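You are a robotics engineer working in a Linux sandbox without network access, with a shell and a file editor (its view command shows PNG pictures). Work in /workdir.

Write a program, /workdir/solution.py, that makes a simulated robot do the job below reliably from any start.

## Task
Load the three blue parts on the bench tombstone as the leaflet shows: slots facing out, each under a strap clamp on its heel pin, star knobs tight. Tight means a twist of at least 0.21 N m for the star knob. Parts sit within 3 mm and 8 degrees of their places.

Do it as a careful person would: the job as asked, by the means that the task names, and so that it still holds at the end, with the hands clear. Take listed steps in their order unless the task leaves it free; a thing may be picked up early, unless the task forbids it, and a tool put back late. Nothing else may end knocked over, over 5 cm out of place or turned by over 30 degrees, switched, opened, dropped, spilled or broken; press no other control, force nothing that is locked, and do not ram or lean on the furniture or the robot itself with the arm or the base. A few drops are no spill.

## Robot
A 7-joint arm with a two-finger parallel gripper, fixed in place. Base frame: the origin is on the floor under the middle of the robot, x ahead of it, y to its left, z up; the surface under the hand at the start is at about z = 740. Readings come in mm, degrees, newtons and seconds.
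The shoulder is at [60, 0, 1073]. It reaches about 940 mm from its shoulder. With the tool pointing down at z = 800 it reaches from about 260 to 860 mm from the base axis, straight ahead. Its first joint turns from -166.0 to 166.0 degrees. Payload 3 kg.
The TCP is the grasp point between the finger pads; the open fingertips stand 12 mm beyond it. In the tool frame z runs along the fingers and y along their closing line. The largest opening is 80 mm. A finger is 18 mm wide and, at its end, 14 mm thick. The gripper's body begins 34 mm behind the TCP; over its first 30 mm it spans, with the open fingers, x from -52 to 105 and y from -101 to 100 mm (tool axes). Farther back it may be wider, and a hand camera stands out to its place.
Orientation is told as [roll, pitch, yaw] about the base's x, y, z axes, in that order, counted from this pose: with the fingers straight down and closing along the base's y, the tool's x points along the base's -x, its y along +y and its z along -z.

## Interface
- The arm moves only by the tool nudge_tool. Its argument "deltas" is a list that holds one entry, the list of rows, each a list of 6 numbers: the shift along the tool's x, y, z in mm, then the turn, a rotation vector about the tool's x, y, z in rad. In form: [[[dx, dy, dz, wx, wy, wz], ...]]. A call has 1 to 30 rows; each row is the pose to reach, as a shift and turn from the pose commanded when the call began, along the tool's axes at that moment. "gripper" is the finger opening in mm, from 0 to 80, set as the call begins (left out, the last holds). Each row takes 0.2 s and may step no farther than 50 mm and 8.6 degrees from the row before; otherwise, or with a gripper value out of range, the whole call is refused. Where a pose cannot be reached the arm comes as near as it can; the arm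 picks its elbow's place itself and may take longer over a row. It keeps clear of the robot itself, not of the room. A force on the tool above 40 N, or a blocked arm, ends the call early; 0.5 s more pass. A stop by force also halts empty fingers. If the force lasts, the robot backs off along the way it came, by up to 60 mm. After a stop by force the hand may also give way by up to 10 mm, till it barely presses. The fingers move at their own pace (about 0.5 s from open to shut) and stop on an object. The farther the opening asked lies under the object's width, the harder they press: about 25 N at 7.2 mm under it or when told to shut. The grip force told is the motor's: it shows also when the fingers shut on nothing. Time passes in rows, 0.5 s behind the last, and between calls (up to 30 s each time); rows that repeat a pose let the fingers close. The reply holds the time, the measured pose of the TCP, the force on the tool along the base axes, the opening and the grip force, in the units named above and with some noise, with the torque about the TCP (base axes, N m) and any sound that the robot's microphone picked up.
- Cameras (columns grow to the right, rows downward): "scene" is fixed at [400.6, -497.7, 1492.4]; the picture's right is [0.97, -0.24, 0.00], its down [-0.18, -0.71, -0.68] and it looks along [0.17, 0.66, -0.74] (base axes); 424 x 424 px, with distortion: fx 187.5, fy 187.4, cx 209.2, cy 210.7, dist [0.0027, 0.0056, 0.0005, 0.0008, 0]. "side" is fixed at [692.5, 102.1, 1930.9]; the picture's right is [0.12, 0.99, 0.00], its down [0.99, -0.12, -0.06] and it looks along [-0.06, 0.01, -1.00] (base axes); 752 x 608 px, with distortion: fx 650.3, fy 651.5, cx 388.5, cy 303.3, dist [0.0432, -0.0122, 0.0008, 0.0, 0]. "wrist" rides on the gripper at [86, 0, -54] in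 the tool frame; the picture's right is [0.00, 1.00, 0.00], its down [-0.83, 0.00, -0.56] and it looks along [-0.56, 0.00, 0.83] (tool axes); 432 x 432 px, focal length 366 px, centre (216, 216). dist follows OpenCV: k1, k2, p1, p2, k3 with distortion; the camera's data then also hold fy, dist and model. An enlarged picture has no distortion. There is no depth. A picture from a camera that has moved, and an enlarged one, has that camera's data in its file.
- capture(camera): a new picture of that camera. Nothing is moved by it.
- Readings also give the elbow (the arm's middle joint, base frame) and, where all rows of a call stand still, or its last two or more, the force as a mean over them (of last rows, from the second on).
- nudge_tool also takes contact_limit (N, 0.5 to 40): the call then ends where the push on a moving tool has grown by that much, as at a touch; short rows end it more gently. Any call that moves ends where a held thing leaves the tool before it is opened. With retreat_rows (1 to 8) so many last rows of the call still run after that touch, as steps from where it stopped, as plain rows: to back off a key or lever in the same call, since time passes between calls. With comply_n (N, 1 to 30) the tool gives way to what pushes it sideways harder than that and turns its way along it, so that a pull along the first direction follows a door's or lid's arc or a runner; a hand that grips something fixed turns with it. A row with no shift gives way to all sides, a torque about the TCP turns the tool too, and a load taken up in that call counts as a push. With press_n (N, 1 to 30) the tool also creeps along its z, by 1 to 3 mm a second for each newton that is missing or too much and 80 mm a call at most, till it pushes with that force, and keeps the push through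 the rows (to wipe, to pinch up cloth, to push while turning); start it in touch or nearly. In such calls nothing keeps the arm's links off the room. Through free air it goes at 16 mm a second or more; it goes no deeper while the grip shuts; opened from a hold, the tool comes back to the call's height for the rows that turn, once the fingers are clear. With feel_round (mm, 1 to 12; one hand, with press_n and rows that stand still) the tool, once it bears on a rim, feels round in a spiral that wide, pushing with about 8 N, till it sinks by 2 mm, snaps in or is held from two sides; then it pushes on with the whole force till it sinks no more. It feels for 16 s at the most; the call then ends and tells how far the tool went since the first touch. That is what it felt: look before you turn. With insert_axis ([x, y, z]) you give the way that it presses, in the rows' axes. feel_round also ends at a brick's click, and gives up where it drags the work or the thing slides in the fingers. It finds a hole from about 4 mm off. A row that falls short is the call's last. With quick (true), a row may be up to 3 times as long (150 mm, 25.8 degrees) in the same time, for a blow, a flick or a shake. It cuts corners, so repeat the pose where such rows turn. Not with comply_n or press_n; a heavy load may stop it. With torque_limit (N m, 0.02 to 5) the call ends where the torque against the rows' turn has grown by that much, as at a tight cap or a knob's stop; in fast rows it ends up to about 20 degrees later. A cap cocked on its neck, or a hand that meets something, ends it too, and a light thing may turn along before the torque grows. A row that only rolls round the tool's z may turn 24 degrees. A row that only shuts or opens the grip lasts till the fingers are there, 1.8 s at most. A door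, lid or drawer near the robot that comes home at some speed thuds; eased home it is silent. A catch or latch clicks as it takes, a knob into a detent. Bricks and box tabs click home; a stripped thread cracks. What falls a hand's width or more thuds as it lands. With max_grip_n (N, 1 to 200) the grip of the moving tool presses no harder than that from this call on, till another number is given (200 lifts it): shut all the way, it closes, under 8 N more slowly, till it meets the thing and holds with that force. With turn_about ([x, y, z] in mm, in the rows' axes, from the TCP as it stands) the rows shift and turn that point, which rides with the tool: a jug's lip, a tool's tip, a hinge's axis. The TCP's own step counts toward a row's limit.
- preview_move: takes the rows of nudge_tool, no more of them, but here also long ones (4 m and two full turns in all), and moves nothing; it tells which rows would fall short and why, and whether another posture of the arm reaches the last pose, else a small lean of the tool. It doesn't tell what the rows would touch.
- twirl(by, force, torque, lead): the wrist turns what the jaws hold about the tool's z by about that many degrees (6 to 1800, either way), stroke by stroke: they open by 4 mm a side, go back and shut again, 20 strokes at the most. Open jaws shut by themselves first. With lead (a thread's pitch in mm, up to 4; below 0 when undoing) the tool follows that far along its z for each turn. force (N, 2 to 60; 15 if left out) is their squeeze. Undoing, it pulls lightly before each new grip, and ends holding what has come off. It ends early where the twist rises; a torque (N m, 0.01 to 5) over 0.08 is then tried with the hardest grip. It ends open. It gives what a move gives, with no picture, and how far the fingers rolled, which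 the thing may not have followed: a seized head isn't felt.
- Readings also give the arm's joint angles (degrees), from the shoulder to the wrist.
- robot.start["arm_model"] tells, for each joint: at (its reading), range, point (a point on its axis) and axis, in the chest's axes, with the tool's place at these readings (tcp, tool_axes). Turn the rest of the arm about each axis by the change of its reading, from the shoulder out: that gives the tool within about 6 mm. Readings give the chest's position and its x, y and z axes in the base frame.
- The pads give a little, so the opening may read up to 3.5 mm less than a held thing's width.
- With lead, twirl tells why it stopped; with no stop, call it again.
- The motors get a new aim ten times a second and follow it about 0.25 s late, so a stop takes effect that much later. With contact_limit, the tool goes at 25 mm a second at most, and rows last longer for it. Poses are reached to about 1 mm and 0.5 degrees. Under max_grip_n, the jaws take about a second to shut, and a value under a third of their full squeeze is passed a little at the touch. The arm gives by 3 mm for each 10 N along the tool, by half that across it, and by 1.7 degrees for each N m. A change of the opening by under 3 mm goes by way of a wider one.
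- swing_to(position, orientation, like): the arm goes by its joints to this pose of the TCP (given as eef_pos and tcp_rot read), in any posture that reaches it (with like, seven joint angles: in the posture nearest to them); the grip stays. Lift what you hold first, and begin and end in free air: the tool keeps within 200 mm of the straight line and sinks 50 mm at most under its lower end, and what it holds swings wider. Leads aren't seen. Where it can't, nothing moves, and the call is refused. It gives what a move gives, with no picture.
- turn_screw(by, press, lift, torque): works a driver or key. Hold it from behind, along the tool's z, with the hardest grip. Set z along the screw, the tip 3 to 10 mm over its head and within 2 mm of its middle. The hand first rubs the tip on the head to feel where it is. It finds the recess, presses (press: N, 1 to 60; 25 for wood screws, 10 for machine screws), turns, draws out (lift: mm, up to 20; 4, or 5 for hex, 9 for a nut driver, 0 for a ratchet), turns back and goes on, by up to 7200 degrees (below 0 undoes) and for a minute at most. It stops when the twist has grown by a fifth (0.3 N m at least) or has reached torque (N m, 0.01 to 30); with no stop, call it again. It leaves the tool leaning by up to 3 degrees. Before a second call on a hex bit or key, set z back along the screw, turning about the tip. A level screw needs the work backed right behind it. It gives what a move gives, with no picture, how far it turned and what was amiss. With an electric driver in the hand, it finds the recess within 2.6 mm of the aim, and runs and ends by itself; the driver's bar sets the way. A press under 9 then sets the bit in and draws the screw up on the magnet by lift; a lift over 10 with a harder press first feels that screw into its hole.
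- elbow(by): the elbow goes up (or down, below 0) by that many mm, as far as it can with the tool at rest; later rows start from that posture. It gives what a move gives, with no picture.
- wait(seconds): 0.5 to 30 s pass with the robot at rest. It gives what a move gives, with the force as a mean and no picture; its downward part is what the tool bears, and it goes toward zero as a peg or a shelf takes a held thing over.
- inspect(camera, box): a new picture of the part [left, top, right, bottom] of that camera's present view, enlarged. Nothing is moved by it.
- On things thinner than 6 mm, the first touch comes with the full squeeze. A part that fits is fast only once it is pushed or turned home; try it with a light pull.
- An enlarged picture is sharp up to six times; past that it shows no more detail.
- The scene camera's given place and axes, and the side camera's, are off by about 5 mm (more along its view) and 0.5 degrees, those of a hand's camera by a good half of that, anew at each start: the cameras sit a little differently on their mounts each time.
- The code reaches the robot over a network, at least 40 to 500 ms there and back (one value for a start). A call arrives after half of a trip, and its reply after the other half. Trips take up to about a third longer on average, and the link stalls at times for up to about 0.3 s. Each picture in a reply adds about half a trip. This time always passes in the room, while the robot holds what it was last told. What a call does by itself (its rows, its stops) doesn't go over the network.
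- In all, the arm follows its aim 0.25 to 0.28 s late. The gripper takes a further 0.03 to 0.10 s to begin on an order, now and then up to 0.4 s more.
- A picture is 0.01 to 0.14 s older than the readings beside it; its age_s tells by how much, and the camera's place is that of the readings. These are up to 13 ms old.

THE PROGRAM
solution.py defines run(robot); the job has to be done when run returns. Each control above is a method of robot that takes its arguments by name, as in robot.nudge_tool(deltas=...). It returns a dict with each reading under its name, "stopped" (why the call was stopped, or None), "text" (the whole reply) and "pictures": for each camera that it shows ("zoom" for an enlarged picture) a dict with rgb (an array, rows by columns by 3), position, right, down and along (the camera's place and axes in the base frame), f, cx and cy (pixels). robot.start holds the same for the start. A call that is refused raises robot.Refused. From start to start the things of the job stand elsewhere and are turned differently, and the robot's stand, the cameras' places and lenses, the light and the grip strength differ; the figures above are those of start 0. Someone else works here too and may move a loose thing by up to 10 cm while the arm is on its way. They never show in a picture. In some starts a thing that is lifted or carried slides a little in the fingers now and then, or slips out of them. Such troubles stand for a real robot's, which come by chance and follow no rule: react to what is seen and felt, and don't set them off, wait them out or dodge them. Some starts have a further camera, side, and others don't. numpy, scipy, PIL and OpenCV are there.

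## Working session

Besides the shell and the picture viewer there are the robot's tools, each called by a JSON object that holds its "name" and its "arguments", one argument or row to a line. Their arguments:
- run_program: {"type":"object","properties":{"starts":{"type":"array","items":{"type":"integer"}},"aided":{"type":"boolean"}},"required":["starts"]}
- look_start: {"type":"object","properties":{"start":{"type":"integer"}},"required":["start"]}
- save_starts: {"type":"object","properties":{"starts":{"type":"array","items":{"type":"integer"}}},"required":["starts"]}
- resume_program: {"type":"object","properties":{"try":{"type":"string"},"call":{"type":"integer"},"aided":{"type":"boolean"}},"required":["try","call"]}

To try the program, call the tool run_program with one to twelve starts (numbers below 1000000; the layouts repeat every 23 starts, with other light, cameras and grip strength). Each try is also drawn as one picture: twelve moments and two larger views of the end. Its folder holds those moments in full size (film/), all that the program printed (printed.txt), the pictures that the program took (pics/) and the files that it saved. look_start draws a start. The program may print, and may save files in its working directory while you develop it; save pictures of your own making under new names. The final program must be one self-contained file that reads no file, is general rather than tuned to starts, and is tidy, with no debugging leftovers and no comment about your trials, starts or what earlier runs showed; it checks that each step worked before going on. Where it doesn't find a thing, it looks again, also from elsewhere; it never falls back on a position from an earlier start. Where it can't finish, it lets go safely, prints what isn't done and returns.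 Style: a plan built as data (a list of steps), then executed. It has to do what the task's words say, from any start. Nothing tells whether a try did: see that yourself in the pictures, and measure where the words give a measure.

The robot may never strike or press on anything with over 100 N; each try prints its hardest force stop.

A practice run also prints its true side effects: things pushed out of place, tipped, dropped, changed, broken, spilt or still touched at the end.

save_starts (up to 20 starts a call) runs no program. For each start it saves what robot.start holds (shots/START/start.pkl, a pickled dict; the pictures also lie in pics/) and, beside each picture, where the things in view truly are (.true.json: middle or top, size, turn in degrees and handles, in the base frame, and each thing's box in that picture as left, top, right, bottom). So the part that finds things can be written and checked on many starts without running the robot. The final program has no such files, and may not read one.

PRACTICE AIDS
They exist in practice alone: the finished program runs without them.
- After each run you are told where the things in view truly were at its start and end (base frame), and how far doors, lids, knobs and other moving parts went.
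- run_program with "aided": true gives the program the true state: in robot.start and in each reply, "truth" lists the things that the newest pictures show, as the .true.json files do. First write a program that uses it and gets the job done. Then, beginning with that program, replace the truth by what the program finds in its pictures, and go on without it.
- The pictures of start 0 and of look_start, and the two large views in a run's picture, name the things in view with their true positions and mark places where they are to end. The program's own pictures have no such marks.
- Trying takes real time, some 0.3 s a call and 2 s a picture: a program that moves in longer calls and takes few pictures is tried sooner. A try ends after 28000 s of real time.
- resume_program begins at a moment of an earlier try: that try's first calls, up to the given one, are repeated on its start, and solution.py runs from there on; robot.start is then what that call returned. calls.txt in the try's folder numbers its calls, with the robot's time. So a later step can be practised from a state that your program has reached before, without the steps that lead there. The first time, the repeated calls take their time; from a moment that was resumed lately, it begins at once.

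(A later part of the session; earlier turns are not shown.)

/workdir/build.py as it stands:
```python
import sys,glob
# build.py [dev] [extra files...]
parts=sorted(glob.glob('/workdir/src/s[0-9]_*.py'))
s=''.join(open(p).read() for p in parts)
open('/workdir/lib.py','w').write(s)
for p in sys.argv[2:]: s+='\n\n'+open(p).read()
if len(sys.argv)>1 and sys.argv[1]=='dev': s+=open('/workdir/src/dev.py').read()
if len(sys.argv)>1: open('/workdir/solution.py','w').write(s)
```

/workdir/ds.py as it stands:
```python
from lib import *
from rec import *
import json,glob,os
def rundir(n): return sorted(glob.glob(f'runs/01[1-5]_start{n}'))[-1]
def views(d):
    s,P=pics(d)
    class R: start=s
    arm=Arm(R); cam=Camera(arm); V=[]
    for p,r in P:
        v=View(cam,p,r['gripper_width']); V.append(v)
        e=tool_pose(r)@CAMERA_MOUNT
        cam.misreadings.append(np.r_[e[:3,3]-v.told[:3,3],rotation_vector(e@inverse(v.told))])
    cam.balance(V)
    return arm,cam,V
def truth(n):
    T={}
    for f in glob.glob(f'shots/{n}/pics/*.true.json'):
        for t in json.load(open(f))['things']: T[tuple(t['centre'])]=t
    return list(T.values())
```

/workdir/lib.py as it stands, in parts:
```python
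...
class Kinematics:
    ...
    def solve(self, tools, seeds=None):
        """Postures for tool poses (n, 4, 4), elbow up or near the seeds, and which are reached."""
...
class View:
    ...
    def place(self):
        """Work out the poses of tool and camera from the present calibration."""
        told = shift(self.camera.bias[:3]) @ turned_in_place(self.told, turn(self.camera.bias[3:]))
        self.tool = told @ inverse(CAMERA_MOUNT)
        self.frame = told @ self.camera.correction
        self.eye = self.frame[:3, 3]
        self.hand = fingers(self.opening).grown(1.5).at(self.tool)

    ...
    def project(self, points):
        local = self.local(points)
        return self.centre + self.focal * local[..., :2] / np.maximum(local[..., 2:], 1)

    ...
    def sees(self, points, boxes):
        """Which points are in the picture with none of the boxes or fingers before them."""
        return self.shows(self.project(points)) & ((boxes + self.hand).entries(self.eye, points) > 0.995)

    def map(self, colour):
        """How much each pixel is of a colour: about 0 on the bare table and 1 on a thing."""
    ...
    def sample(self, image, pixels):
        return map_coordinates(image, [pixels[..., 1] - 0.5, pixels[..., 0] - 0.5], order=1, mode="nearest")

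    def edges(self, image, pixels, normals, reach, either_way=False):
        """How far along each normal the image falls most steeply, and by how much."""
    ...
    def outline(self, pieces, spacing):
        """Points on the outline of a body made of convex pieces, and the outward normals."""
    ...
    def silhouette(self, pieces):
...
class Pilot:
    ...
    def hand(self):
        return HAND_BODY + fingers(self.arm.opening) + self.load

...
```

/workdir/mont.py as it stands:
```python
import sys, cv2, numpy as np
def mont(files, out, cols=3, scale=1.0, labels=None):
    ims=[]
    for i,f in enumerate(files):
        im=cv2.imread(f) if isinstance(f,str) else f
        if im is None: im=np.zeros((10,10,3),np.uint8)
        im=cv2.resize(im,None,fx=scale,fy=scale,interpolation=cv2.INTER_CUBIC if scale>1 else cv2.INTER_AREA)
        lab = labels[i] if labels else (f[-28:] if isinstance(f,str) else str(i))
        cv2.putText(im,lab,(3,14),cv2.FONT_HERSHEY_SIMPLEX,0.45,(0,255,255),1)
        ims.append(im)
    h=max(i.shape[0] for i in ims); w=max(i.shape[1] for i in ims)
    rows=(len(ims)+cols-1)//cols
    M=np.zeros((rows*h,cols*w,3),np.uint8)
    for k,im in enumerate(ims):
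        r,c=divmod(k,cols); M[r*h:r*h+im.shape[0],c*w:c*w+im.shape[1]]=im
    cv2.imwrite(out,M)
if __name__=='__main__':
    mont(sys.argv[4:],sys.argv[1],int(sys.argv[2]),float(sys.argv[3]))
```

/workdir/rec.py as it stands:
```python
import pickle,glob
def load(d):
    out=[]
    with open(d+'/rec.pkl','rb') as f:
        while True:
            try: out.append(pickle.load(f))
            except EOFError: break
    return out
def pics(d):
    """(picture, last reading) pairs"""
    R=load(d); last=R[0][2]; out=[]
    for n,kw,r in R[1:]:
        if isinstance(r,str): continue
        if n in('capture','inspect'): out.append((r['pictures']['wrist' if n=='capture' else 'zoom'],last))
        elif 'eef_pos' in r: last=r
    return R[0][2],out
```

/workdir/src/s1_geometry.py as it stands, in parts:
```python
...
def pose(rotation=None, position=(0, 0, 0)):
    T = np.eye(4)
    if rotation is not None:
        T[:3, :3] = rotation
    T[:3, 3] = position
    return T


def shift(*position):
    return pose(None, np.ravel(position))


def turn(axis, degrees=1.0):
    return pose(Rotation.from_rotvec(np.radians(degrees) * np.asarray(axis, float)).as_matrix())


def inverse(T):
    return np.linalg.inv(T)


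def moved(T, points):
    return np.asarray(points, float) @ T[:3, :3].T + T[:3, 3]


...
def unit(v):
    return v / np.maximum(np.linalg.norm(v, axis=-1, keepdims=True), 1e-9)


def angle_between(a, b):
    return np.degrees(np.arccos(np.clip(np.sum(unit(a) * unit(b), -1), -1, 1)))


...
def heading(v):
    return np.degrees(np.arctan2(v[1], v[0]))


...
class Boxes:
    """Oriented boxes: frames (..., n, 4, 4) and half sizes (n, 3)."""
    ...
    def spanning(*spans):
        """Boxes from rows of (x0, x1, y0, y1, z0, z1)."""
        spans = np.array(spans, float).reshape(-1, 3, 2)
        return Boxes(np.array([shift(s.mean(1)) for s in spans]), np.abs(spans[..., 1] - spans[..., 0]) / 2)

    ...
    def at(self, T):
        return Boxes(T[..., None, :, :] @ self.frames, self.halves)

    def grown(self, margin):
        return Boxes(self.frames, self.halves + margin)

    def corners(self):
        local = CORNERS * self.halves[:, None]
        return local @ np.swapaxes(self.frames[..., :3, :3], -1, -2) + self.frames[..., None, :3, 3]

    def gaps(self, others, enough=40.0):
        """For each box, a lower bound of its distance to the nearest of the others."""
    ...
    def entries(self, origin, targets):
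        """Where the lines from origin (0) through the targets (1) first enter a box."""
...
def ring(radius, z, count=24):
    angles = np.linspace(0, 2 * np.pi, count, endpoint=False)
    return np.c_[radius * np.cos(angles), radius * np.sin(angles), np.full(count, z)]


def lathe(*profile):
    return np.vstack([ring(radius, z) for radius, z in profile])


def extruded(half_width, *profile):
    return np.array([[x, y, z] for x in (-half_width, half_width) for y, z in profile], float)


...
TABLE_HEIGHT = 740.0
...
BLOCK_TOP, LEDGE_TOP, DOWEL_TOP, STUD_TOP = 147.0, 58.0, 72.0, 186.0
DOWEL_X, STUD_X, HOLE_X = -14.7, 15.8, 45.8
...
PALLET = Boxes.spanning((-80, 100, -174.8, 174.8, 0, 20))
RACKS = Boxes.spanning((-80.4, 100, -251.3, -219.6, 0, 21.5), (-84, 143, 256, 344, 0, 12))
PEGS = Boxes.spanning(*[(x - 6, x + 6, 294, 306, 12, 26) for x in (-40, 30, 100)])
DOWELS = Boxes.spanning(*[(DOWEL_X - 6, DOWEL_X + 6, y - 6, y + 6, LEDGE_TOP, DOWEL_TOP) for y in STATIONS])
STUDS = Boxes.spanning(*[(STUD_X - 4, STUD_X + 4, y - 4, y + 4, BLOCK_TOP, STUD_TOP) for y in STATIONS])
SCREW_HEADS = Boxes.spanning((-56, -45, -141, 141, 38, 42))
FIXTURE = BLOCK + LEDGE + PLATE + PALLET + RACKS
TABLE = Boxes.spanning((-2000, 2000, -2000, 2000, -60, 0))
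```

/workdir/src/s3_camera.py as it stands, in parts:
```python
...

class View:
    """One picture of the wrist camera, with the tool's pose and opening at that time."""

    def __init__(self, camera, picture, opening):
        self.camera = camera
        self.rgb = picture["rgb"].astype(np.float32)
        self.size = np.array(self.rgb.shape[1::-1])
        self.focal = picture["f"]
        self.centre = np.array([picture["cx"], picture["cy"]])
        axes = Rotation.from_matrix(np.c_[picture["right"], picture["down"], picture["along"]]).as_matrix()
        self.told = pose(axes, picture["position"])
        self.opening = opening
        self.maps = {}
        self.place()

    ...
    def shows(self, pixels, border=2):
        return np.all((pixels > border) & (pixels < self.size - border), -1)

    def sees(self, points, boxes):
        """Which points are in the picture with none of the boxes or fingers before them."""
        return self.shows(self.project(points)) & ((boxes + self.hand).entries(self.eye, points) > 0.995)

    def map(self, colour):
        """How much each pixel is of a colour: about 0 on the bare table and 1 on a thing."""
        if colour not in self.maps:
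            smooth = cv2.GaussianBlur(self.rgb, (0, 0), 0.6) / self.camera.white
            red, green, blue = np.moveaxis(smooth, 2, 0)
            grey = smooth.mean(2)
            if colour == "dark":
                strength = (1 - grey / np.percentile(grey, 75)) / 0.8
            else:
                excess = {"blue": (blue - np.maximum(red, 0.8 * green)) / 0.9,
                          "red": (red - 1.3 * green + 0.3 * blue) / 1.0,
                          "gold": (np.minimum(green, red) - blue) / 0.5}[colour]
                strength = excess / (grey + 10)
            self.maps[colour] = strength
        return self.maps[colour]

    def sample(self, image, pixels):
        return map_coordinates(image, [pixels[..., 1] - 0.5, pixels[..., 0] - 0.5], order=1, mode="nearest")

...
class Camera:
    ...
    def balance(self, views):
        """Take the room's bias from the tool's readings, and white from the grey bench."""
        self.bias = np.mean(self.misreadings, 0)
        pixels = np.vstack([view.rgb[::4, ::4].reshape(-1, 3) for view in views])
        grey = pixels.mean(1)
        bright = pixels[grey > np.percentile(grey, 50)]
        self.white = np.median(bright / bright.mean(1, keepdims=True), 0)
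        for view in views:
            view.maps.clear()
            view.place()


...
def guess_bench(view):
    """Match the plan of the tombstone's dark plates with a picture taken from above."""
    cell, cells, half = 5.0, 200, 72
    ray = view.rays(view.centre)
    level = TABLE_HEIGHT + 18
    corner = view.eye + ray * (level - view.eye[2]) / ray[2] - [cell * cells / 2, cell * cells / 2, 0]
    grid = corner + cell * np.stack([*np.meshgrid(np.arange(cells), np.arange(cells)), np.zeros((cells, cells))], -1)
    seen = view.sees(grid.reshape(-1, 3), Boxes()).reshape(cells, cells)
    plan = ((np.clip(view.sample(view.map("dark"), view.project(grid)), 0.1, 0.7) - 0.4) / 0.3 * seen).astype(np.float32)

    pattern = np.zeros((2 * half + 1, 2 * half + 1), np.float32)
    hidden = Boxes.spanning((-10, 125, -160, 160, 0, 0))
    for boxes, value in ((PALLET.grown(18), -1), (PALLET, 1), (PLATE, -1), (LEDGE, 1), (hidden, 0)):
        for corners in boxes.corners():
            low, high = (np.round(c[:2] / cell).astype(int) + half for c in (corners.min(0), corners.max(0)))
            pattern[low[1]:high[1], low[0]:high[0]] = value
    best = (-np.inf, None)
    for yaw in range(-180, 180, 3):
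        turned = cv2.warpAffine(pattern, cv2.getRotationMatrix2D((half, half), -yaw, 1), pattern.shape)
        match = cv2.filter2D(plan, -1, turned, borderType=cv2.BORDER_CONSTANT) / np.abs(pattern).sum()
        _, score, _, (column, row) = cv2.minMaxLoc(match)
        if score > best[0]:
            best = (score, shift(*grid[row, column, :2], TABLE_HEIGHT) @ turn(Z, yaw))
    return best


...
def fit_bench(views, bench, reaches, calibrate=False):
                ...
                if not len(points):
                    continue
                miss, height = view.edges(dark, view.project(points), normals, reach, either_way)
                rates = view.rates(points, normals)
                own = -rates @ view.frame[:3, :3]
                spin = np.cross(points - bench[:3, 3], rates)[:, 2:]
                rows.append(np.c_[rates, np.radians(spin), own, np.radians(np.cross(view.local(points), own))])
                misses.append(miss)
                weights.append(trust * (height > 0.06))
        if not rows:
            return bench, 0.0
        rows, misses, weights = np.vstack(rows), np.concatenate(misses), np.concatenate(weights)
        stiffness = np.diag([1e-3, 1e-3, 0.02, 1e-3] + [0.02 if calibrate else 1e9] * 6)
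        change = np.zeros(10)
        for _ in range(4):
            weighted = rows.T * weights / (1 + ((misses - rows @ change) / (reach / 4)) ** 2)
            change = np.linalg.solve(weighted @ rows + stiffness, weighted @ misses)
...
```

View /workdir/v/a.png

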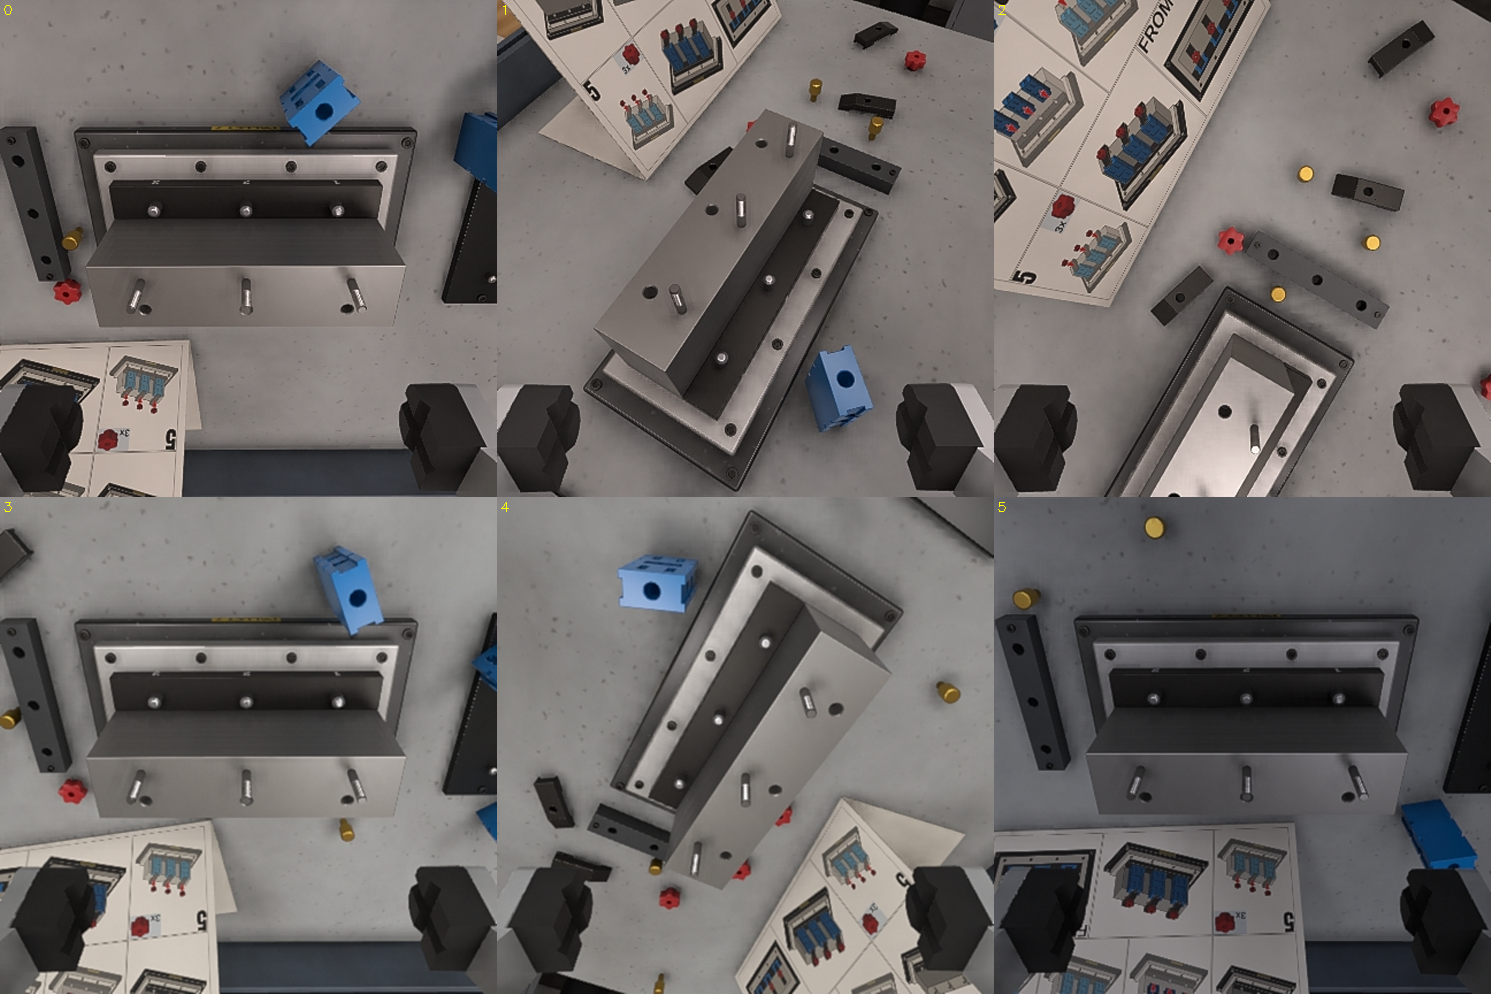

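```bash
cd /workdir && cat > t5.py <<'EOF'
from ds import *
from mont import mont
from scipy.optimize import minimize
B=pickle.load(open('benches.pkl','rb'))
ims=[]
for n,p0 in ((5,(222,-255,0)),(3,(218,-150,0)),(18,(210,-170,5))):
    arm,cam,V=views(rundir(n)); b,cam.correction=B[n]
    for v in V: v.place()
    V=V[-13:]
    def frame(p): return b@shift(p[0],p0[1],0)@turn(Z,p[1])@turn(Y,-p[2])
    def samp(p,us,vs,blur):
        G=moved(frame(p),np.stack([*np.meshgrid(us,vs,indexing='ij'),np.zeros((len(us),len(vs)))],-1)).reshape(-1,3)
        S=[];
        for v in V:
            ok=v.sees(G,FIXTURE.at(b))
            if ok.mean()<0.05: continue
            key=('g',blur)
            if key not in v.maps: v.maps[key]=cv2.GaussianBlur(v.map('dark'),(0,0),blur)
            s=v.sample(v.maps[key],v.project(G)); s[~ok]=np.nan; S.append(s)
        return np.array(S)
    p=np.array([p0[0],p0[2],60.])
    import warnings; warnings.simplefilter('ignore')
    for blur in (6,3,1):
        f=lambda p: np.nanmean(np.nanvar(samp(p,np.arange(10,200,6.),np.arange(-180,180,6.),blur),0))
        r=minimize(f,p,method='Nelder-Mead',options=dict(initial_simplex=np.vstack([p,p+np.diag([2*blur,blur,blur])]),xatol=.05)); p=r.x
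    print(n,p.round(1),r.fun)
    us=np.arange(-20,340,1.);vs=np.arange(-250,250,1.)
    im=np.nan_to_num(np.nanmedian(samp(p,us,vs,0.1),0)).reshape(len(us),len(vs))
    im=np.dstack([np.clip(200-im*200,0,255).astype(np.uint8)]*3)
    for u in range(0,340,50): im[u+20,::3]=(0,255,0)
    for v in range(-200,250,50): im[::3,v+250]=(0,0,255) if v==0 else (0,255,0)
    ims.append(im[::-1,::-1].copy())
mont(ims,'v/a.png',3,1.0)
EOF
python3 t5.py
```

```text
5 [213.    1.8  60.1] 0.004118012264370918
3 [215.7   0.3  60.3] 0.00747732212767005
18 [204.9   3.1  60.3] 0.0036523386370390654
```

View /workdir/v/a.png

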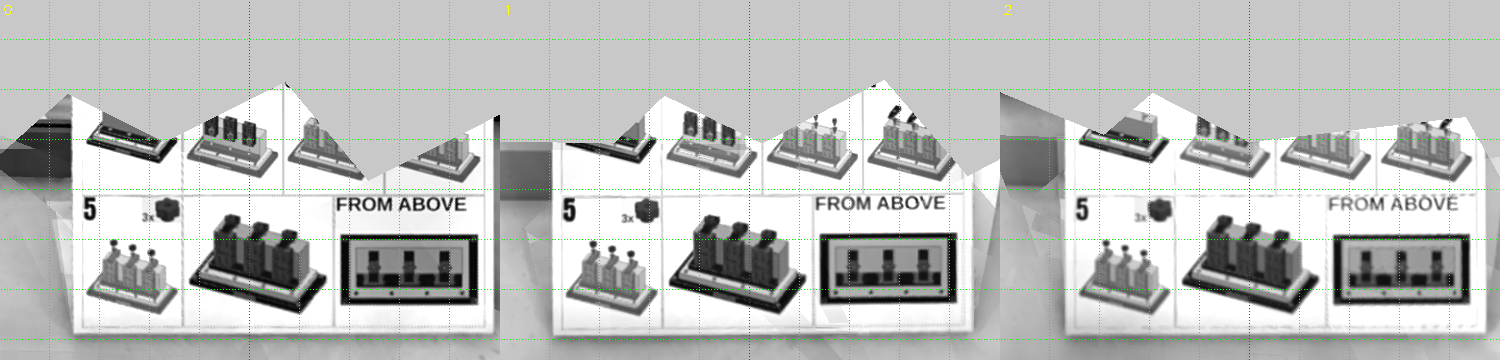

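```bash
cd /workdir && cat > t6.py <<'EOF'
from ds import *
B=pickle.load(open('benches.pkl','rb'))
S={k:[] for k in ('blue part','heel pin','strap clamp','star knob','table')}
for n in range(23):
    arm,cam,V=views(rundir(n)); b,cam.correction=B[n]
    for v in V: v.place()
    T=truth(n)
    for v in V[-13:]:
        sm=cv2.GaussianBlur(v.rgb,(0,0),0.6)/cam.white; ref=np.percentile(sm.mean(2),75)
        for t in T+[dict(name='table',centre=moved(b,[x,y,0]),size=[20,20,0],yaw=0,tilt=0) for x,y in((-330,0),(-330,-400),(250,450),(0,-590),(80,205),(120,0))]:
            if t['tilt']>5: continue
            h=np.array(t['size'])/2*(0.6 if t['name']!='heel pin' else 0.35)
            P=moved(shift(t['centre'])@turn(Z,t['yaw']),np.random.uniform(-1,1,(30,3))*h)
            P=P[v.sees(P,FIXTURE.grown(4).at(b))]
            if len(P): S[t['name']].append(np.c_[np.stack([v.sample(sm[...,k],v.project(P)) for k in range(3)],1),np.full(len(P),ref)])
for k,s in S.items():
    s=np.vstack(s); r,g,bl,ref=s.T; grey=(r+g+bl)/3+10
    q=lambda x: np.percentile(x,[2,10,50,90,98]).round(2)
    print(k,len(s)); print('  grey/ref',q((grey-10)/ref),' (b-r)/grey',q((bl-r)/grey),'\n  (r-g)/grey',q((r-g)/grey),' (g-b)/grey',q((g-bl)/grey))
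EOF
python3 t6.py
```

```text
blue part 8565
  grey/ref [0.19 0.29 0.46 0.83 1.05]  (b-r)/grey [0.51 0.69 1.06 1.39 1.53] 
  (r-g)/grey [-0.85 -0.75 -0.54 -0.32 -0.22]  (g-b)/grey [-0.8  -0.63 -0.51 -0.37 -0.29]
heel pin 11253
  grey/ref [0.3  0.41 0.85 1.21 1.36]  (b-r)/grey [-0.97 -0.88 -0.79 -0.66 -0.48] 
  (r-g)/grey [0.05 0.17 0.24 0.28 0.31]  (g-b)/grey [0.41 0.48 0.55 0.6  0.66]
strap clamp 10565
  grey/ref [0.07 0.19 0.33 0.52 0.6 ]  (b-r)/grey [-0.13 -0.1  -0.07 -0.06 -0.03] 
  (r-g)/grey [0.01 0.03 0.04 0.06 0.07]  (g-b)/grey [0.01 0.02 0.03 0.06 0.07]
star knob 10853
  grey/ref [0.15 0.33 0.61 0.74 0.79]  (b-r)/grey [-1.55 -1.16 -0.9  -0.72 -0.65] 
  (r-g)/grey [0.67 0.74 0.92 1.19 1.56]  (g-b)/grey [-0.04 -0.03 -0.02 -0.01 -0.  ]
table 14217
  grey/ref [0.49 0.71 0.94 1.03 1.06]  (b-r)/grey [-0.02 -0.01  0.    0.01  0.17] 
  (r-g)/grey [-0.07 -0.01 -0.    0.    0.01]  (g-b)/grey [-0.1  -0.01  0.    0.01  0.01]
```

```bash
cd /workdir && python3 - <<'EOF'
s=open('src/s3_camera.py').read()
old=s[s.index("    def map(self, colour):"):s.index("    def sample(self")]
new='''    def tint(self, colour):
        """How much of a colour each pixel holds, counted from the bare table's brightness."""
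        if colour not in self.tints:
            smooth = cv2.GaussianBlur(self.rgb, (0, 0), 0.6) / self.camera.white
            self.tints[colour] = smooth @ COLOURS[colour].astype(np.float32) / np.percentile(smooth.mean(2), 75)
        return self.tints[colour]

    def likeness(self, colour):
        """From -1 where a pixel is surely not of a colour to 1 where it surely is."""
        if colour not in self.likenesses:
            grey = 0.07 - self.tint("dark")
            if colour == "dark":
                width = int(45 * self.focal / max(self.eye[2] - TABLE_HEIGHT, 120))
                around = cv2.morphologyEx(grey, cv2.MORPH_CLOSE, np.ones((width, width)))
                coloured = np.maximum.reduce([self.tint(other) for other in ("blue", "gold", "red")])
                share = 1.6 * (1 - grey / around) - 2 * np.maximum(coloured / grey - 0.15, 0)
            else:
                share = self.tint(colour) / grey
            self.likenesses[colour] = np.clip((share - 0.42) / 0.25, -1, 1).astype(np.float32)
        return self.likenesses[colour]

'''
s=s.replace(old,new).replace("self.maps = {}","self.tints, self.likenesses = {}, {}").replace("view.maps.clear()","view.tints, view.likenesses = {}, {}")
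s=s.replace('''class View:''','''COLOURS = {"blue": np.array([-1.0, 0, 1.0]), "gold": np.array([0, 1.8, -1.8]),
           "red": np.array([1.1, -1.6, 0.5]), "dark": np.full(3, -1 / 3)}


class View:''')
s=s.replace('''(np.clip(view.sample(view.map("dark"), view.project(grid)), 0.1, 0.7) - 0.4) / 0.3 * seen).astype(np.float32)''','''np.clip(view.sample(view.tint("dark"), view.project(grid)) * 4 + 2.7, -1, 1) * seen).astype(np.float32)''')
s=s.replace('view.map("dark")','view.tint("dark")').replace('height > 0.06','height > 0.05')
s=s.replace('''        return self.shows(self.project(points)) & ((boxes + self.hand).entries(self.eye, points) > 0.995)''','''        seen = self.shows(self.project(points))
        seen[seen] = (boxes + self.hand).entries(self.eye, points[seen]) > 0.995
        return seen''')
s=s.replace('''    seen = view.sees(grid.reshape(-1, 3), Boxes()).reshape(cells, cells)
''','''    seen = view.sees(grid, Boxes())
''')
s=s.replace("    plan = (np.clip","    plan = (np.clip").replace("plan = ((np.clip","plan = (np.clip")
s+='''

def find_leaflet(views, bench):
    """Match the leaflet's large drawings with pictures of the back of the bench."""
    cell = 8.0
    up, along = np.meshgrid(np.arange(14, 230, cell), np.arange(-480, 480, cell), indexing="ij")
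    grid = np.stack([up, along, np.zeros_like(up)], -1)
    own = np.abs(along[0]) < 208
    pattern = np.zeros(up.shape, np.float32)
    for u0, u1, v0, v1, shade in LEAFLET_DRAWINGS:
        pattern[(up > u0) & (up < u1) & (along > v0) & (along < v1)] = shade
    best = (-np.inf, None)
    for x in range(150, 310, 6):
        for yaw in range(-16, 17, 2):
            board = bench @ shift(x, -170, 0) @ turn(Z, yaw) @ turn(Y, -LEAFLET_SLOPE)
            pixels = [view.project(moved(board, grid)) for view in views]
            seen = np.array([view.shows(p) for view, p in zip(views, pixels)])
            shades = np.array([view.sample(view.tint("dark"), p) + 1 for view, p in zip(views, pixels)])
            plan = (np.sum(shades * seen, 0) / (seen.sum(0) + 0.5)).astype(np.float32)
            match = cv2.matchTemplate(plan, pattern[:, own], cv2.TM_CCOEFF_NORMED)[0]
            if match.max() > best[0]:
                best = (match.max(), board @ shift(0, (np.argmax(match) - np.argmax(own)) * cell, 0))
    return best
'''
open('src/s3_camera.py','w').write(s)
s=open('src/s1_geometry.py').read()
s=s.replace('''TABLE = Boxes.spanning((-2000, 2000, -2000, 2000, -60, 0))
''','''TABLE = Boxes.spanning((-380, 440, -615, 615, -60, 0))

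# The leaflet's frame: x runs up the slanted board from the middle of its foot.
LEAFLET = Boxes.spanning((-4, 310, -220, 220, -60, 7))
LEAFLET_SLOPE = 60.0
LEAFLET_DRAWINGS = ([(35, 105, -195, -57, 1.0), (30, 70, -42, 91, 1.0), (70, 110, -15, 70, 1.0), (30, 80, 110, 192, 0.5),
                     (117, 141, 104, 128, 1.0)] + [(164, 210, y - 42, y + 42, 0.5) for y in (-150, -50, 50, 150)])
''')
open('src/s1_geometry.py','w').write(s)
EOF
grep -n "plan = " src/s3_camera.py; python3 build.py; cat > t7.py <<'EOF'
from ds import *
import time
B=pickle.load(open('benches.pkl','rb'))
L={}
for n in range(23):
    arm,cam,V=views(rundir(n)); b,cam.correction=B[n]
    for v in V: v.place()
    t=time.time()
    s,F=find_leaflet(V[-7:-4]+[V[-11]],b); L[n]=F; F=inverse(b)@F
    print(n,round(s,2),F[:3,3].round(),round(heading(F[:3,0])),round(time.time()-t,1),end=' | ')
pickle.dump(L,open('leaflets.pkl','wb'))
EOF
python3 t7.py
```

```text
191:    plan = (np.clip(view.sample(view.tint("dark"), view.project(grid)) * 4 + 2.7, -1, 1) * seen).astype(np.float32)
282:            plan = (np.sum(shades * seen, 0) / (seen.sum(0) + 0.5)).astype(np.float32)
0 0.63 [ 257. -186.    0.] -4 0.7 | 1 0.58 [ 203. -138.    0.] 2 0.7 | 2 0.63 [ 244. -218.    0.] -2 0.7 | 3 0.65 [ 222. -162.    0.] -2 0.7 | 4 0.62 [ 224. -282.    0.] 4 0.7 | 5 0.62 [ 214. -290.    0.] 2 0.7 | 6 0.62 [ 225. -242.    0.] 2 0.7 | 7 0.63 [ 227. -186.    0.] -2 0.7 | 8 0.6 [ 245. -154.    0.] 2 0.8 | 9 0.62 [ 228. -257.    0.] 8 0.7 | 10 0.62 [ 261. -242.    0.] -2 0.7 | 11 0.64 [ 246. -154.    0.] 0 0.7 | 12 0.64 [ 223. -162.    0.] -4 0.7 | 13 0.6 [ 240. -170.    0.] -4 0.7 | 14 0.55 [ 222. -202.    0.] 0 0.7 | 15 0.61 [ 246. -266.    0.] 0 0.7 | 16 0.56 [ 230. -241.    0.] -8 0.7 | 17 0.61 [ 244. -218.    0.] -2 0.7 | 18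 0.58 [ 211. -194.    0.] 2 0.7 | 19 0.66 [ 246. -178.    0.] 2 0.7 | 20 0.63 [ 231. -258.    0.] 2 0.7 | 21 0.53 [ 246. -242.    0.] 0 0.7 | 22 0.62 [ 239. -274.    0.] -4 0.7 | 
```

```bash
cd /workdir && sed -i 's/LEAFLET = Boxes.spanning((-4, 310, -220, 220, -60, 7))/LEAFLET = Boxes.spanning((-4, 310, -222, 222, -60, 11))/' src/s1_geometry.py && cat > src/s4_scene.py <<'EOF'


# ---------------------------------------------------------------- the loose things
# A thing's frame has its origin at the foot of its hole or shank, and the bench's axes once it is in place.

@dataclass(eq=False)
class Kind:
    name: str
    colour: str
    pieces: list        # convex pieces, for its outline
    boxes: Boxes        # for keeping clear of it
    rests: list         # (rotation, turn after which it looks the same) for each way that it can lie
    seat: tuple         # x and z of its place in the bench frame

    def __post_init__(self):
        self.points = np.vstack(self.pieces)
        self.middle = (self.points.min(0) + self.points.max(0)) / 2
        self.radius = np.linalg.norm(self.points - self.middle, axis=1).max()

    def resting(self, rotation, spot):
        """Its pose when it lies so turned on a spot."""
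        points = moved(rotation, self.points - self.middle)
        return shift(spot - points[:, 2].min() * Z) @ rotation @ shift(-self.middle)


def round_boxes(radius, z0, z1):
    bar = Boxes.spanning((-0.96 * radius, 0.96 * radius, -0.42 * radius, 0.42 * radius, z0, z1))
    return bar + bar.at(turn(Z, 60)) + bar.at(turn(Z, 120))


UPRIGHT = np.eye(4)
LOBE = np.vstack([ring(4.5, z, 12) + [x, 0, 0] for x in (-12.2, 12.2) for z in (7, 21)])
PART = Kind("blue part", "blue", [extruded(26, (-14, 0), (14, 0), (14, 104), (-14, 104))],
            Boxes.spanning((-14, 14, -26, 26, 0, 104)),
            [(UPRIGHT, 180), (turn(Y, 90), 180), (turn(X, 90), 180)], (DOWEL_X, LEDGE_TOP))
PIN = Kind("heel pin", "gold", [lathe((8.9, 16), (8.9, 32.7), (7.6, 34)), lathe((4.9, 0), (4.9, 16))],
           round_boxes(9, 16, 34) + Boxes.spanning((-4.5, 4.5, -4.5, 4.5, 0, 16)),
           [(UPRIGHT, 1), (turn(Y, 180), 1), (turn(Y, 90), 360)], (HOLE_X, BLOCK_TOP - 16))
STRAP = Kind("strap clamp", "dark", [extruded(12.7, (-40, 0), (-40, 6.7), (-16, 16), (41.5, 16), (41.5, 0))],
             Boxes.spanning((-40, 42, -13, 13, 0, 16)),
             [(UPRIGHT, 360), (turn(X, 180), 360), (turn(X, 90), 360), (turn(X, -90), 360), (turn(Y, 90), 360)],
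             (STUD_X, BLOCK_TOP + 16.5))
KNOB = Kind("star knob", "red", [lathe((12.7, 7), (12.7, 21)), lathe((8.8, 0), (8.8, 7))]
            + [moved(turn(Z, angle), LOBE) for angle in (0, 60, 120)],
            round_boxes(16.2, 7, 21) + Boxes.spanning((-8, 8, -8, 8, 0, 7)),
            [(UPRIGHT, 60), (turn(Y, 180), 60), (turn(Y, 90) @ turn(Z, 30), 360)], (STUD_X, STUD_TOP))
KINDS = (PART, PIN, STRAP, KNOB)
POCKETS = [(0, 52, 16, 8.5)] + [(y, 52 + z, 3.5, 10) for y in (-12, 12) for z in (-29, 29)]


@dataclass(eq=False)
class Thing:
    kind: Kind
    pose: np.ndarray
    station: float = None

    @property
    def middle(self):
        return moved(self.pose, self.kind.middle)

    @property
    def pieces(self):
        return [moved(self.pose, piece) for piece in self.kind.pieces]

    @property
    def boxes(self):
        return self.kind.boxes.at(self.pose)


ON_A_LEVEL = np.array([20, 20, 20, 1e-3, 1e-3, 20])
ON_ITS_SUPPORT = np.array([20, 20, 1e-3, 1e-3, 1e-3, 20])
ANY_WAY = np.full(6, 20)


def trace(thing, views, screens, reach):
    """Follow a thing's outline in the pictures.

    For each point of it that should be seen: how it moves outward with a shift and turn of the
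    thing, how far out the real edge is (both in mm), and whether there is such an edge."""
    rows, misses, found = [np.zeros((0, 6))], [np.zeros(0)], [np.zeros(0, bool)]
    pieces, middle, colour = thing.pieces, thing.middle, thing.kind.colour
    for view in views:
        scale = view.scale(middle)
        if view.local(middle)[2] < 20:
            continue
        points, normals = view.outline(pieces, max(2.0 * scale, 2))
        pixels = view.project(points)
        seen = view.sees(points, screens.before) & (view.sample(screens.unclear(view), pixels + 2 * normals) < 0.5)
        if not seen.any():
            continue
        points, normals, pixels = points[seen], normals[seen], pixels[seen]
        image = view.likeness(colour) / 2 if reach > 2.5 else view.tint(colour)
        miss, height = view.edges(image, pixels, normals, max(reach * scale, 1.5))
        inner, outer = (view.sample(view.likeness(colour), pixels + (miss + side * (1 + scale))[:, None] * normals)
                        for side in (-1, 1))
        rates = view.rates(points, normals) / scale
        rows.append(np.c_[rates, np.radians(np.cross(points - middle, rates))])
        misses.append(miss / scale)
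        found.append((height > 0.03) & (inner > outer + 0.5))
    return np.vstack(rows), np.concatenate(misses), np.concatenate(found)


def fit(thing, views, screens, reaches, give, axes=np.eye(3)):
    """Fit a thing to the pictures. give tells how far it may be off, along and about the axes.

    Returns the fitted thing and the share of its outline that agrees with the pictures."""
    basis = np.kron(np.eye(2), axes)
    total = np.zeros(6)
    for reach in reaches:
        rows, misses, found = trace(thing, views, screens, reach)
        if found.sum() < 8:
            return thing, 0.0
        rows = rows @ basis
        change = np.zeros(6)
        for _ in range(3):
            weighted = rows.T * found / (1 + ((misses - rows @ change) / (reach / 3)) ** 2)
            change = np.linalg.solve(weighted @ rows + np.diag(2 / give ** 2), weighted @ misses - 2 * total / give ** 2)
        total += change
        step, middle = basis @ change, thing.middle
        thing = Thing(thing.kind, shift(middle + step[:3]) @ turn(step[3:]) @ shift(-middle) @ thing.pose)
    return thing, float(np.sum(found / (1 + ((misses - rows @ change) / 0.9) ** 4)) / max(len(found), 25))


def slot_evidence(part, views, screens):
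    """Above 0 if the pictures show the part's slots on the side that its pose has them, else below."""
    across, along = np.meshgrid(np.arange(-21.0, 22), np.arange(6.0, 99))
    evidence = 0.0
    for side in (-1, 1):
        points = moved(part.pose, np.stack([np.full_like(across, 14 * side), across, along], -1))
        for view in views:
            facing = side * part.pose[:3, 0] @ unit(view.eye - part.middle)
            seen = view.sees(points, screens.before)
            if facing < 0.15 or seen.mean() < 0.2:
                continue
            shade = view.sample(view.tint("blue"), view.project(points))
            detail = np.abs(cv2.GaussianBlur(shade, (0, 0), 1.2) / (cv2.GaussianBlur(shade, (0, 0), 4) + 0.02) - 1)
            seen = cv2.erode(seen.astype(np.uint8), np.ones((9, 9))) > 0
            if seen.any():
                rough = np.percentile(np.abs(detail - np.median(detail[seen]))[seen], 80)
                evidence -= side * np.clip(np.log(rough / 0.03), -1, 1) * seen.mean() * min(facing, 0.6) * view.scale(part.middle)
    return evidence


class Screens:
    """What hides a thing of one colour: boxes before it, and parts of pictures that tell nothing of it."""

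    def __init__(self, scene, colour, others):
        self.before = sum((other.boxes for other in others), (FIXTURE + STUDS).grown(-0.7).at(scene.bench))
        self.like = [piece for other in others if other.kind.colour == colour for piece in other.pieces]
        self.like += list(scene.leaflet.corners())
        if colour == "dark":
            self.like += list((PALLET + RACKS + Boxes.spanning((-36, 0, -135, 135, 38, BLOCK_TOP))).at(scene.bench).corners())
        self.masks = {}

    def unclear(self, view):
        if view not in self.masks:
            mask = view.silhouette(self.like + list(view.hand.corners()))
            self.masks[view] = cv2.dilate(mask, np.ones((3, 3))).astype(np.float32)
        return self.masks[view]


class Scene:
    """What is known of the bench and the things on it."""

    def __init__(self):
        self.bench = None
        self.leaflet = Boxes.spanning((-2000, 2000, -2000, 2000, 0, TABLE_HEIGHT + 275))
        self.things = []

    def obstacles(self, without=None):
        boxes = self.leaflet
        if self.bench is not None:
            boxes += (TABLE + FIXTURE + DOWELS + STUDS + PEGS + SCREW_HEADS).at(self.bench)
        return sum((thing.boxes for thing in self.things if thing is not without), boxes)

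    def loose(self, kind):
        return [thing for thing in self.things if thing.kind is kind and thing.station is None]

    def place_for(self, kind, station):
        return self.bench @ shift(kind.seat[0], station, kind.seat[1])

    def screens(self, colour, without=None):
        return Screens(self, colour, [thing for thing in self.things if thing is not without])

    def floor(self, points):
        """The height of the table or the tombstone under each point."""
        local = moved(inverse(self.bench), points)[..., None, :2]
        over = np.all(np.abs(local - FIXTURE.frames[:, :2, 3]) < FIXTURE.halves[:, :2], -1)
        return TABLE_HEIGHT + np.max(over * 2 * FIXTURE.halves[:, 2], -1)

    def observe(self, views, middle, radius, kinds=KINDS):
        """Bring the loose things within a radius up to date: confirm, drop or add them."""
        for kind in kinds:
            for thing in self.loose(kind):
                screens = self.screens(kind.colour, thing)
                witnesses = self.witnesses(thing.middle, views, screens)
                if np.linalg.norm((thing.middle - middle)[:2]) < radius and len(witnesses) > 1:
                    fitted, share = self.settle(thing, witnesses, screens, (4, 3))
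                    if share > 0.55:
                        thing.pose = fitted.pose
                    else:
                        self.things.remove(thing)
            self.search(kind, views, middle, radius)

    @staticmethod
    def witnesses(point, views, screens, count=4):
        """The views that see a point best, from well apart."""
        views = [view for view in views if view.shows(view.project(point), 15 * view.scale(point))
                 and view.sees(point[None] + 6 * Z, screens.before)[0]]
        chosen = []
        while views and len(chosen) < count:
            apart = [min([angle_between(view.eye - point, other.eye - point) for other in chosen] + [35]) for view in views]
            chosen.append(views.pop(int(np.argmax([view.scale(point) * (a + 5) for view, a in zip(views, apart)]))))
        return chosen

    def search(self, kind, views, middle, radius):
        """Add the things of a kind whose colour shows where nothing known explains it."""
        cell = 4.0
        local = np.stack(np.meshgrid(np.arange(-370, 300, cell), np.arange(-605, 605, cell), [0]), -1)[:, :, 0]
        spots = moved(self.bench, local)
        spots[..., 2] = self.floor(spots)
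        wanted = np.linalg.norm((spots - middle)[..., :2], axis=-1) < radius
        screens = None
        for _ in range(12):
            if screens is None:
                screens = self.screens(kind.colour)
                votes, count = np.zeros((2,) + wanted.shape)
                for view in views:
                    points = spots[wanted] + min(kind.middle[2], 16) * Z
                    vote = self.votes(view, kind, points, screens)
                    votes[wanted] += vote
                    count[wanted] += vote != 0
                promise = cv2.blur(votes / (count + 0.7), (3, 3))
            spot = np.unravel_index(np.argmax(promise * wanted), wanted.shape)
            if (promise * wanted)[spot] < 0.25:
                break
            thing, share = self.identify(kind, spots[spot], views, screens)
            if share > 0.55 and thing.boxes.gaps(self.obstacles()).min() > -5:
                self.things.append(thing)
                screens = None
            else:
                wanted &= np.linalg.norm(spots - spots[spot], axis=-1) > 0.6 * kind.radius + 8
        if kind is PART:
            for part in self.loose(PART):
                if slot_evidence(part, views, self.screens("blue", part)) < -0.05:
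                    part.pose = part.pose @ turn(Z, 180)

    @staticmethod
    def votes(view, kind, points, screens):
        """For each point, whether the view shows the kind's colour there (1), another (-1) or can't tell (0)."""
        pixels = view.project(points)
        clear = view.sees(points, screens.before) * (view.sample(screens.unclear(view), pixels) < 0.5)
        return view.sample(view.likeness(kind.colour), pixels) * clear

    def identify(self, kind, spot, views, screens):
        """The best pose for a thing of a kind near a spot, from all the ways that it can lie."""
        views = self.witnesses(spot + 10 * Z, views, screens)
        if len(views) < 2:
            return None, 0.0
        cell, half = kind.radius / 16, 50
        offsets = cell * np.stack(np.meshgrid(*[np.arange(-half, half + 1)] * 2, [0]), -1)[:, :, 0]
        guesses = []
        for rest, period in kind.rests:
            level = moved(kind.resting(rest, spot), kind.middle)
            plans = [self.votes(view, kind, level + offsets, screens).astype(np.float32) for view in views]
            options = []
            for yaw in range(0, period, 15):
                guess = Thing(kind, kind.resting(turn(Z, yaw) @ rest, spot))
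                match = 0
                for view, plan in zip(views, plans):
                    shadow = np.zeros((61, 61), np.uint8)
                    for piece in guess.pieces:
                        cast = view.eye + (piece - view.eye) * (level[2] - view.eye[2]) / (piece[:, 2:] - view.eye[2])
                        hull = cv2.convexHull((8 * ((cast - level)[:, :2] / cell + 30)).astype(np.int32))
                        cv2.fillConvexPoly(shadow, hull, 1, shift=3)
                    match = match + cv2.matchTemplate(plan, shadow.astype(np.float32), cv2.TM_CCORR)
                _, score, _, where = cv2.minMaxLoc(match)
                options.append((score, yaw, shift(*(cell * (np.array(where) - half + 30)), 0) @ guess.pose))
            options.sort(key=lambda option: -option[0])
            guesses += options[:1] + [other for other in options if 50 < abs(other[1] - options[0][1]) < 310][:1]
        guesses.sort(key=lambda guess: -guess[0])
        fits = [self.settle(Thing(kind, T), views, screens, (8, 6, 4, 3)) for score, _, T in guesses[:4]
                if score > 0.7 * guesses[0][0]]
        return max(fits, key=lambda result: result[1], default=(None, 0.0))

    def settle(self, thing, views, screens, reaches):
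        """Fit a thing as lying flat on its support, or, if that agrees much less, as leaning."""
        fine = (2, 1.5, 1.5)
        level, _ = fit(thing, views, screens, reaches, ON_A_LEVEL)
        points = moved(level.pose, level.kind.points)
        floors = np.r_[self.floor(points), self.floor(level.middle), TABLE_HEIGHT]
        drop = floors[np.argmin(np.abs(floors - points[:, 2].min()))] - points[:, 2].min()
        level, share = fit(Thing(level.kind, shift(drop * Z) @ level.pose), views, screens, (3,) + fine, ON_ITS_SUPPORT)
        if share < 0.75:
            leaning, leaning_share = fit(thing, views, screens, tuple(np.repeat(reaches, 2)) + fine, ANY_WAY)
            if leaning_share > share + 0.2:
                return leaning, leaning_share
        return level, share
EOF
python3 - <<'EOF'
s=open('/workdir/src/s1_geometry.py').read()
s=s.replace('''    return np.array([[x, y, z] for x in (-half_width, half_width) for y, z in profile], float)''','''    return np.array([[x, y, z] for y in (-half_width, half_width) for x, z in profile], float)''')
open('/workdir/src/s1_geometry.py','w').write(s)
EOF
python3 build.py; cat > t8.py <<'EOF'
from ds import *
import time,sys,lib
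B=pickle.load(open('benches.pkl','rb')); L=pickle.load(open('leaflets.pkl','rb'))
def scene_of(n):
    arm,cam,V=views(rundir(n)); b,cam.correction=B[n]
    for v in V: v.place()
    S=Scene(); S.bench=b; S.leaflet=LEAFLET.at(L[n]); return arm,S,V[-13:]
if __name__=='__main__':
  for n in map(int,sys.argv[1:]):
    arm,S,V=scene_of(n)
    t=time.time(); S.observe(V,S.bench[:3,3],2000); t=time.time()-t
    T=truth(n); o=[]; used=set()
    for th in S.things:
        c=[x for x in T if x['name']==th.kind.name]; x=min(c,key=lambda x:np.linalg.norm(th.middle-x['centre']))
        d=th.middle-x['centre']; sc=S.screens(th.kind.colour,th); q=fit(th,S.witnesses(th.middle,V,sc),sc,(1.5,),ON_ITS_SUPPORT)[1]
        tilt=angle_between(th.pose[:3,2],Z)
        dy=(heading(th.pose[:3,0])-x['yaw']-90+180)%360-180 if th.kind in(PART,STRAP) and x['tilt']==0 else 0
        used.add(id(x))
        ev=slot_evidence(th,V,sc) if th.kind is PART else 9
        if np.linalg.norm(d)>1.6 or abs(dy)>2 or abs(tilt-x['tilt'])>3 or q<0.72 or ev<0.3: o.append(f"{th.kind.name[-5:]} d={d.round(1)} dy={dy:.0f} tilt={tilt:.0f}/{x['tilt']} q={q:.2f} ev={ev:.2f}")
    print(n,len(S.things),'missing',[(x['name'],x['centre']) for x in T if id(x) not in used],f'{t:.0f}s'); 
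    for l in o: print('    ',l)
    pickle.dump([(th.kind.name,th.pose) for th in S.things],open(f'v/things{n}.pkl','wb'))
EOF
python3 t8.py 0 2 6
```

```text
0 9 missing [('heel pin', [759.0, -91.0, 757.0]), ('heel pin', [541.0, -400.0, 757.0]), ('heel pin', [724.0, -172.0, 757.0])] 15s
      part d=[-0.2  0.8  0. ] dy=-1 tilt=0/0 q=0.70 ev=0.27
      part d=[0.2 0.9 0. ] dy=1 tilt=0/0 q=0.57 ev=0.19
      part d=[ 0.3 -0.1  0. ] dy=-0 tilt=0/0 q=0.58 ev=0.21
     clamp d=[ 0.7  0.4 -0. ] dy=0 tilt=0/0 q=0.69 ev=9.00
      knob d=[ 0.1 -0.3  6.4] dy=0 tilt=176/0 q=0.60 ev=9.00
      knob d=[-0.3 -0.   6. ] dy=0 tilt=176/0 q=0.65 ev=9.00
      knob d=[ 0.1 -0.4  7.9] dy=0 tilt=175/0 q=0.58 ev=9.00
2 8 missing [('blue part', [726.0, -373.0, 792.0]), ('heel pin', [481.0, -161.0, 757.0]), ('heel pin', [424.0, -718.0, 757.0]), ('blue part', [775.0, -235.0, 792.0])] 17s
      part d=[ 0.  -0.3  0. ] dy=-1 tilt=0/0 q=0.51 ev=1.15
     l pin d=[ 0.7  1.1 10.1] dy=0 tilt=173/0 q=0.55 ev=9.00
     clamp d=[-0.1 -0.7  0. ] dy=-0 tilt=0/0 q=0.70 ev=9.00
      knob d=[-0.2  0.3  6.6] dy=0 tilt=179/0 q=0.60 ev=9.00
      knob d=[0.1 0.1 6.4] dy=0 tilt=176/0 q=0.69 ev=9.00
      knob d=[-0.1  0.2  8.5] dy=0 tilt=178/0 q=0.62 ev=9.00
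6 7 missing [('blue part', [867.0, 374.0, 754.0]), ('heel pin', [513.0, -359.0, 757.0]), ('blue part', [686.0, 445.0, 754.0]), ('heel pin', [813.0, -264.0, 757.0]), ('heel pin', [585.0, -422.0, 757.0])] 13s
      part d=[ 1. -0.  0.] dy=-1 tilt=0/0 q=0.50 ev=0.36
     clamp d=[-0.1  0.1  0. ] dy=0 tilt=0/0 q=0.69 ev=9.00
      knob d=[-0.4  0.3  8.4] dy=0 tilt=176/0 q=0.64 ev=9.00
      knob d=[ 0.  -0.7  8.1] dy=0 tilt=180/0 q=0.60 ev=9.00
      knob d=[-0.4  0.2  0.5] dy=0 tilt=0/0 q=0.68 ev=9.00
```

```bash
cd /workdir && cat > t9.py <<'EOF'
from t8 import *
from mont import mont
def draw(v,th,sc,span=None,reach=2):
    s=v.scale(th.middle); c=v.project(th.middle); h=(span or th.kind.radius*1.3)*s; k=110/h
    M=np.array([[k,0,110-k*(c[0]-.5)-.5],[0,k,110-k*(c[1]-.5)-.5]])
    im=cv2.warpAffine(v.rgb,M,(220,220),flags=cv2.INTER_CUBIC).clip(0,255).astype(np.uint8)[...,::-1].copy()
    P,N=v.outline(th.pieces,max(2*s,2)); px=v.project(P)
    seen=v.sees(P,sc.before)&(v.sample(sc.unclear(v),px+2*N)<.5)
    m,hh=v.edges(v.tint(th.kind.colour),px,N,max(reach*s,1.5))
    for p,n_,mm,ok in zip(px,N,m,seen):
        cv2.circle(im,tuple(((p-c)*k+109.5).round().astype(int)),1,(0,255,0) if ok else (0,0,255),-1)
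        if ok: cv2.circle(im,tuple(((p+mm*n_-c)*k+109.5).round().astype(int)),1,(255,255,255),-1)
    return im,f'{np.median(m[seen]):.2f}px s={s:.1f}'
def true_things(n):
    out=[]
    for x in truth(n):
        k=[k for k in KINDS if k.name==x['name']][0]
        if x['tilt']==0: out.append(Thing(k,shift(x['centre'])@turn(Z,x['yaw']+(90 if k is not KNOB else 0))@shift(-k.middle)))
    return out
if __name__=='__main__':
  n=int(sys.argv[1]); arm,S,V=scene_of(n); S.things=true_things(n); ims=[];labs=[]
  for k in KINDS:
    for th in S.loose(k)[:2]:
        sc=S.screens(k.colour,th)
        for v in S.witnesses(th.middle,V,sc,3):
            f=fit(th,S.witnesses(th.middle,V,sc),sc,(2,1.5),ON_ITS_SUPPORT)[0]
            im,l=draw(v,f,sc); ims.append(im); labs.append(l)
  mont(ims,'v/a.png',6,1.0,labs)
EOF
python3 t9.py 0
```

```text
(no output)
```

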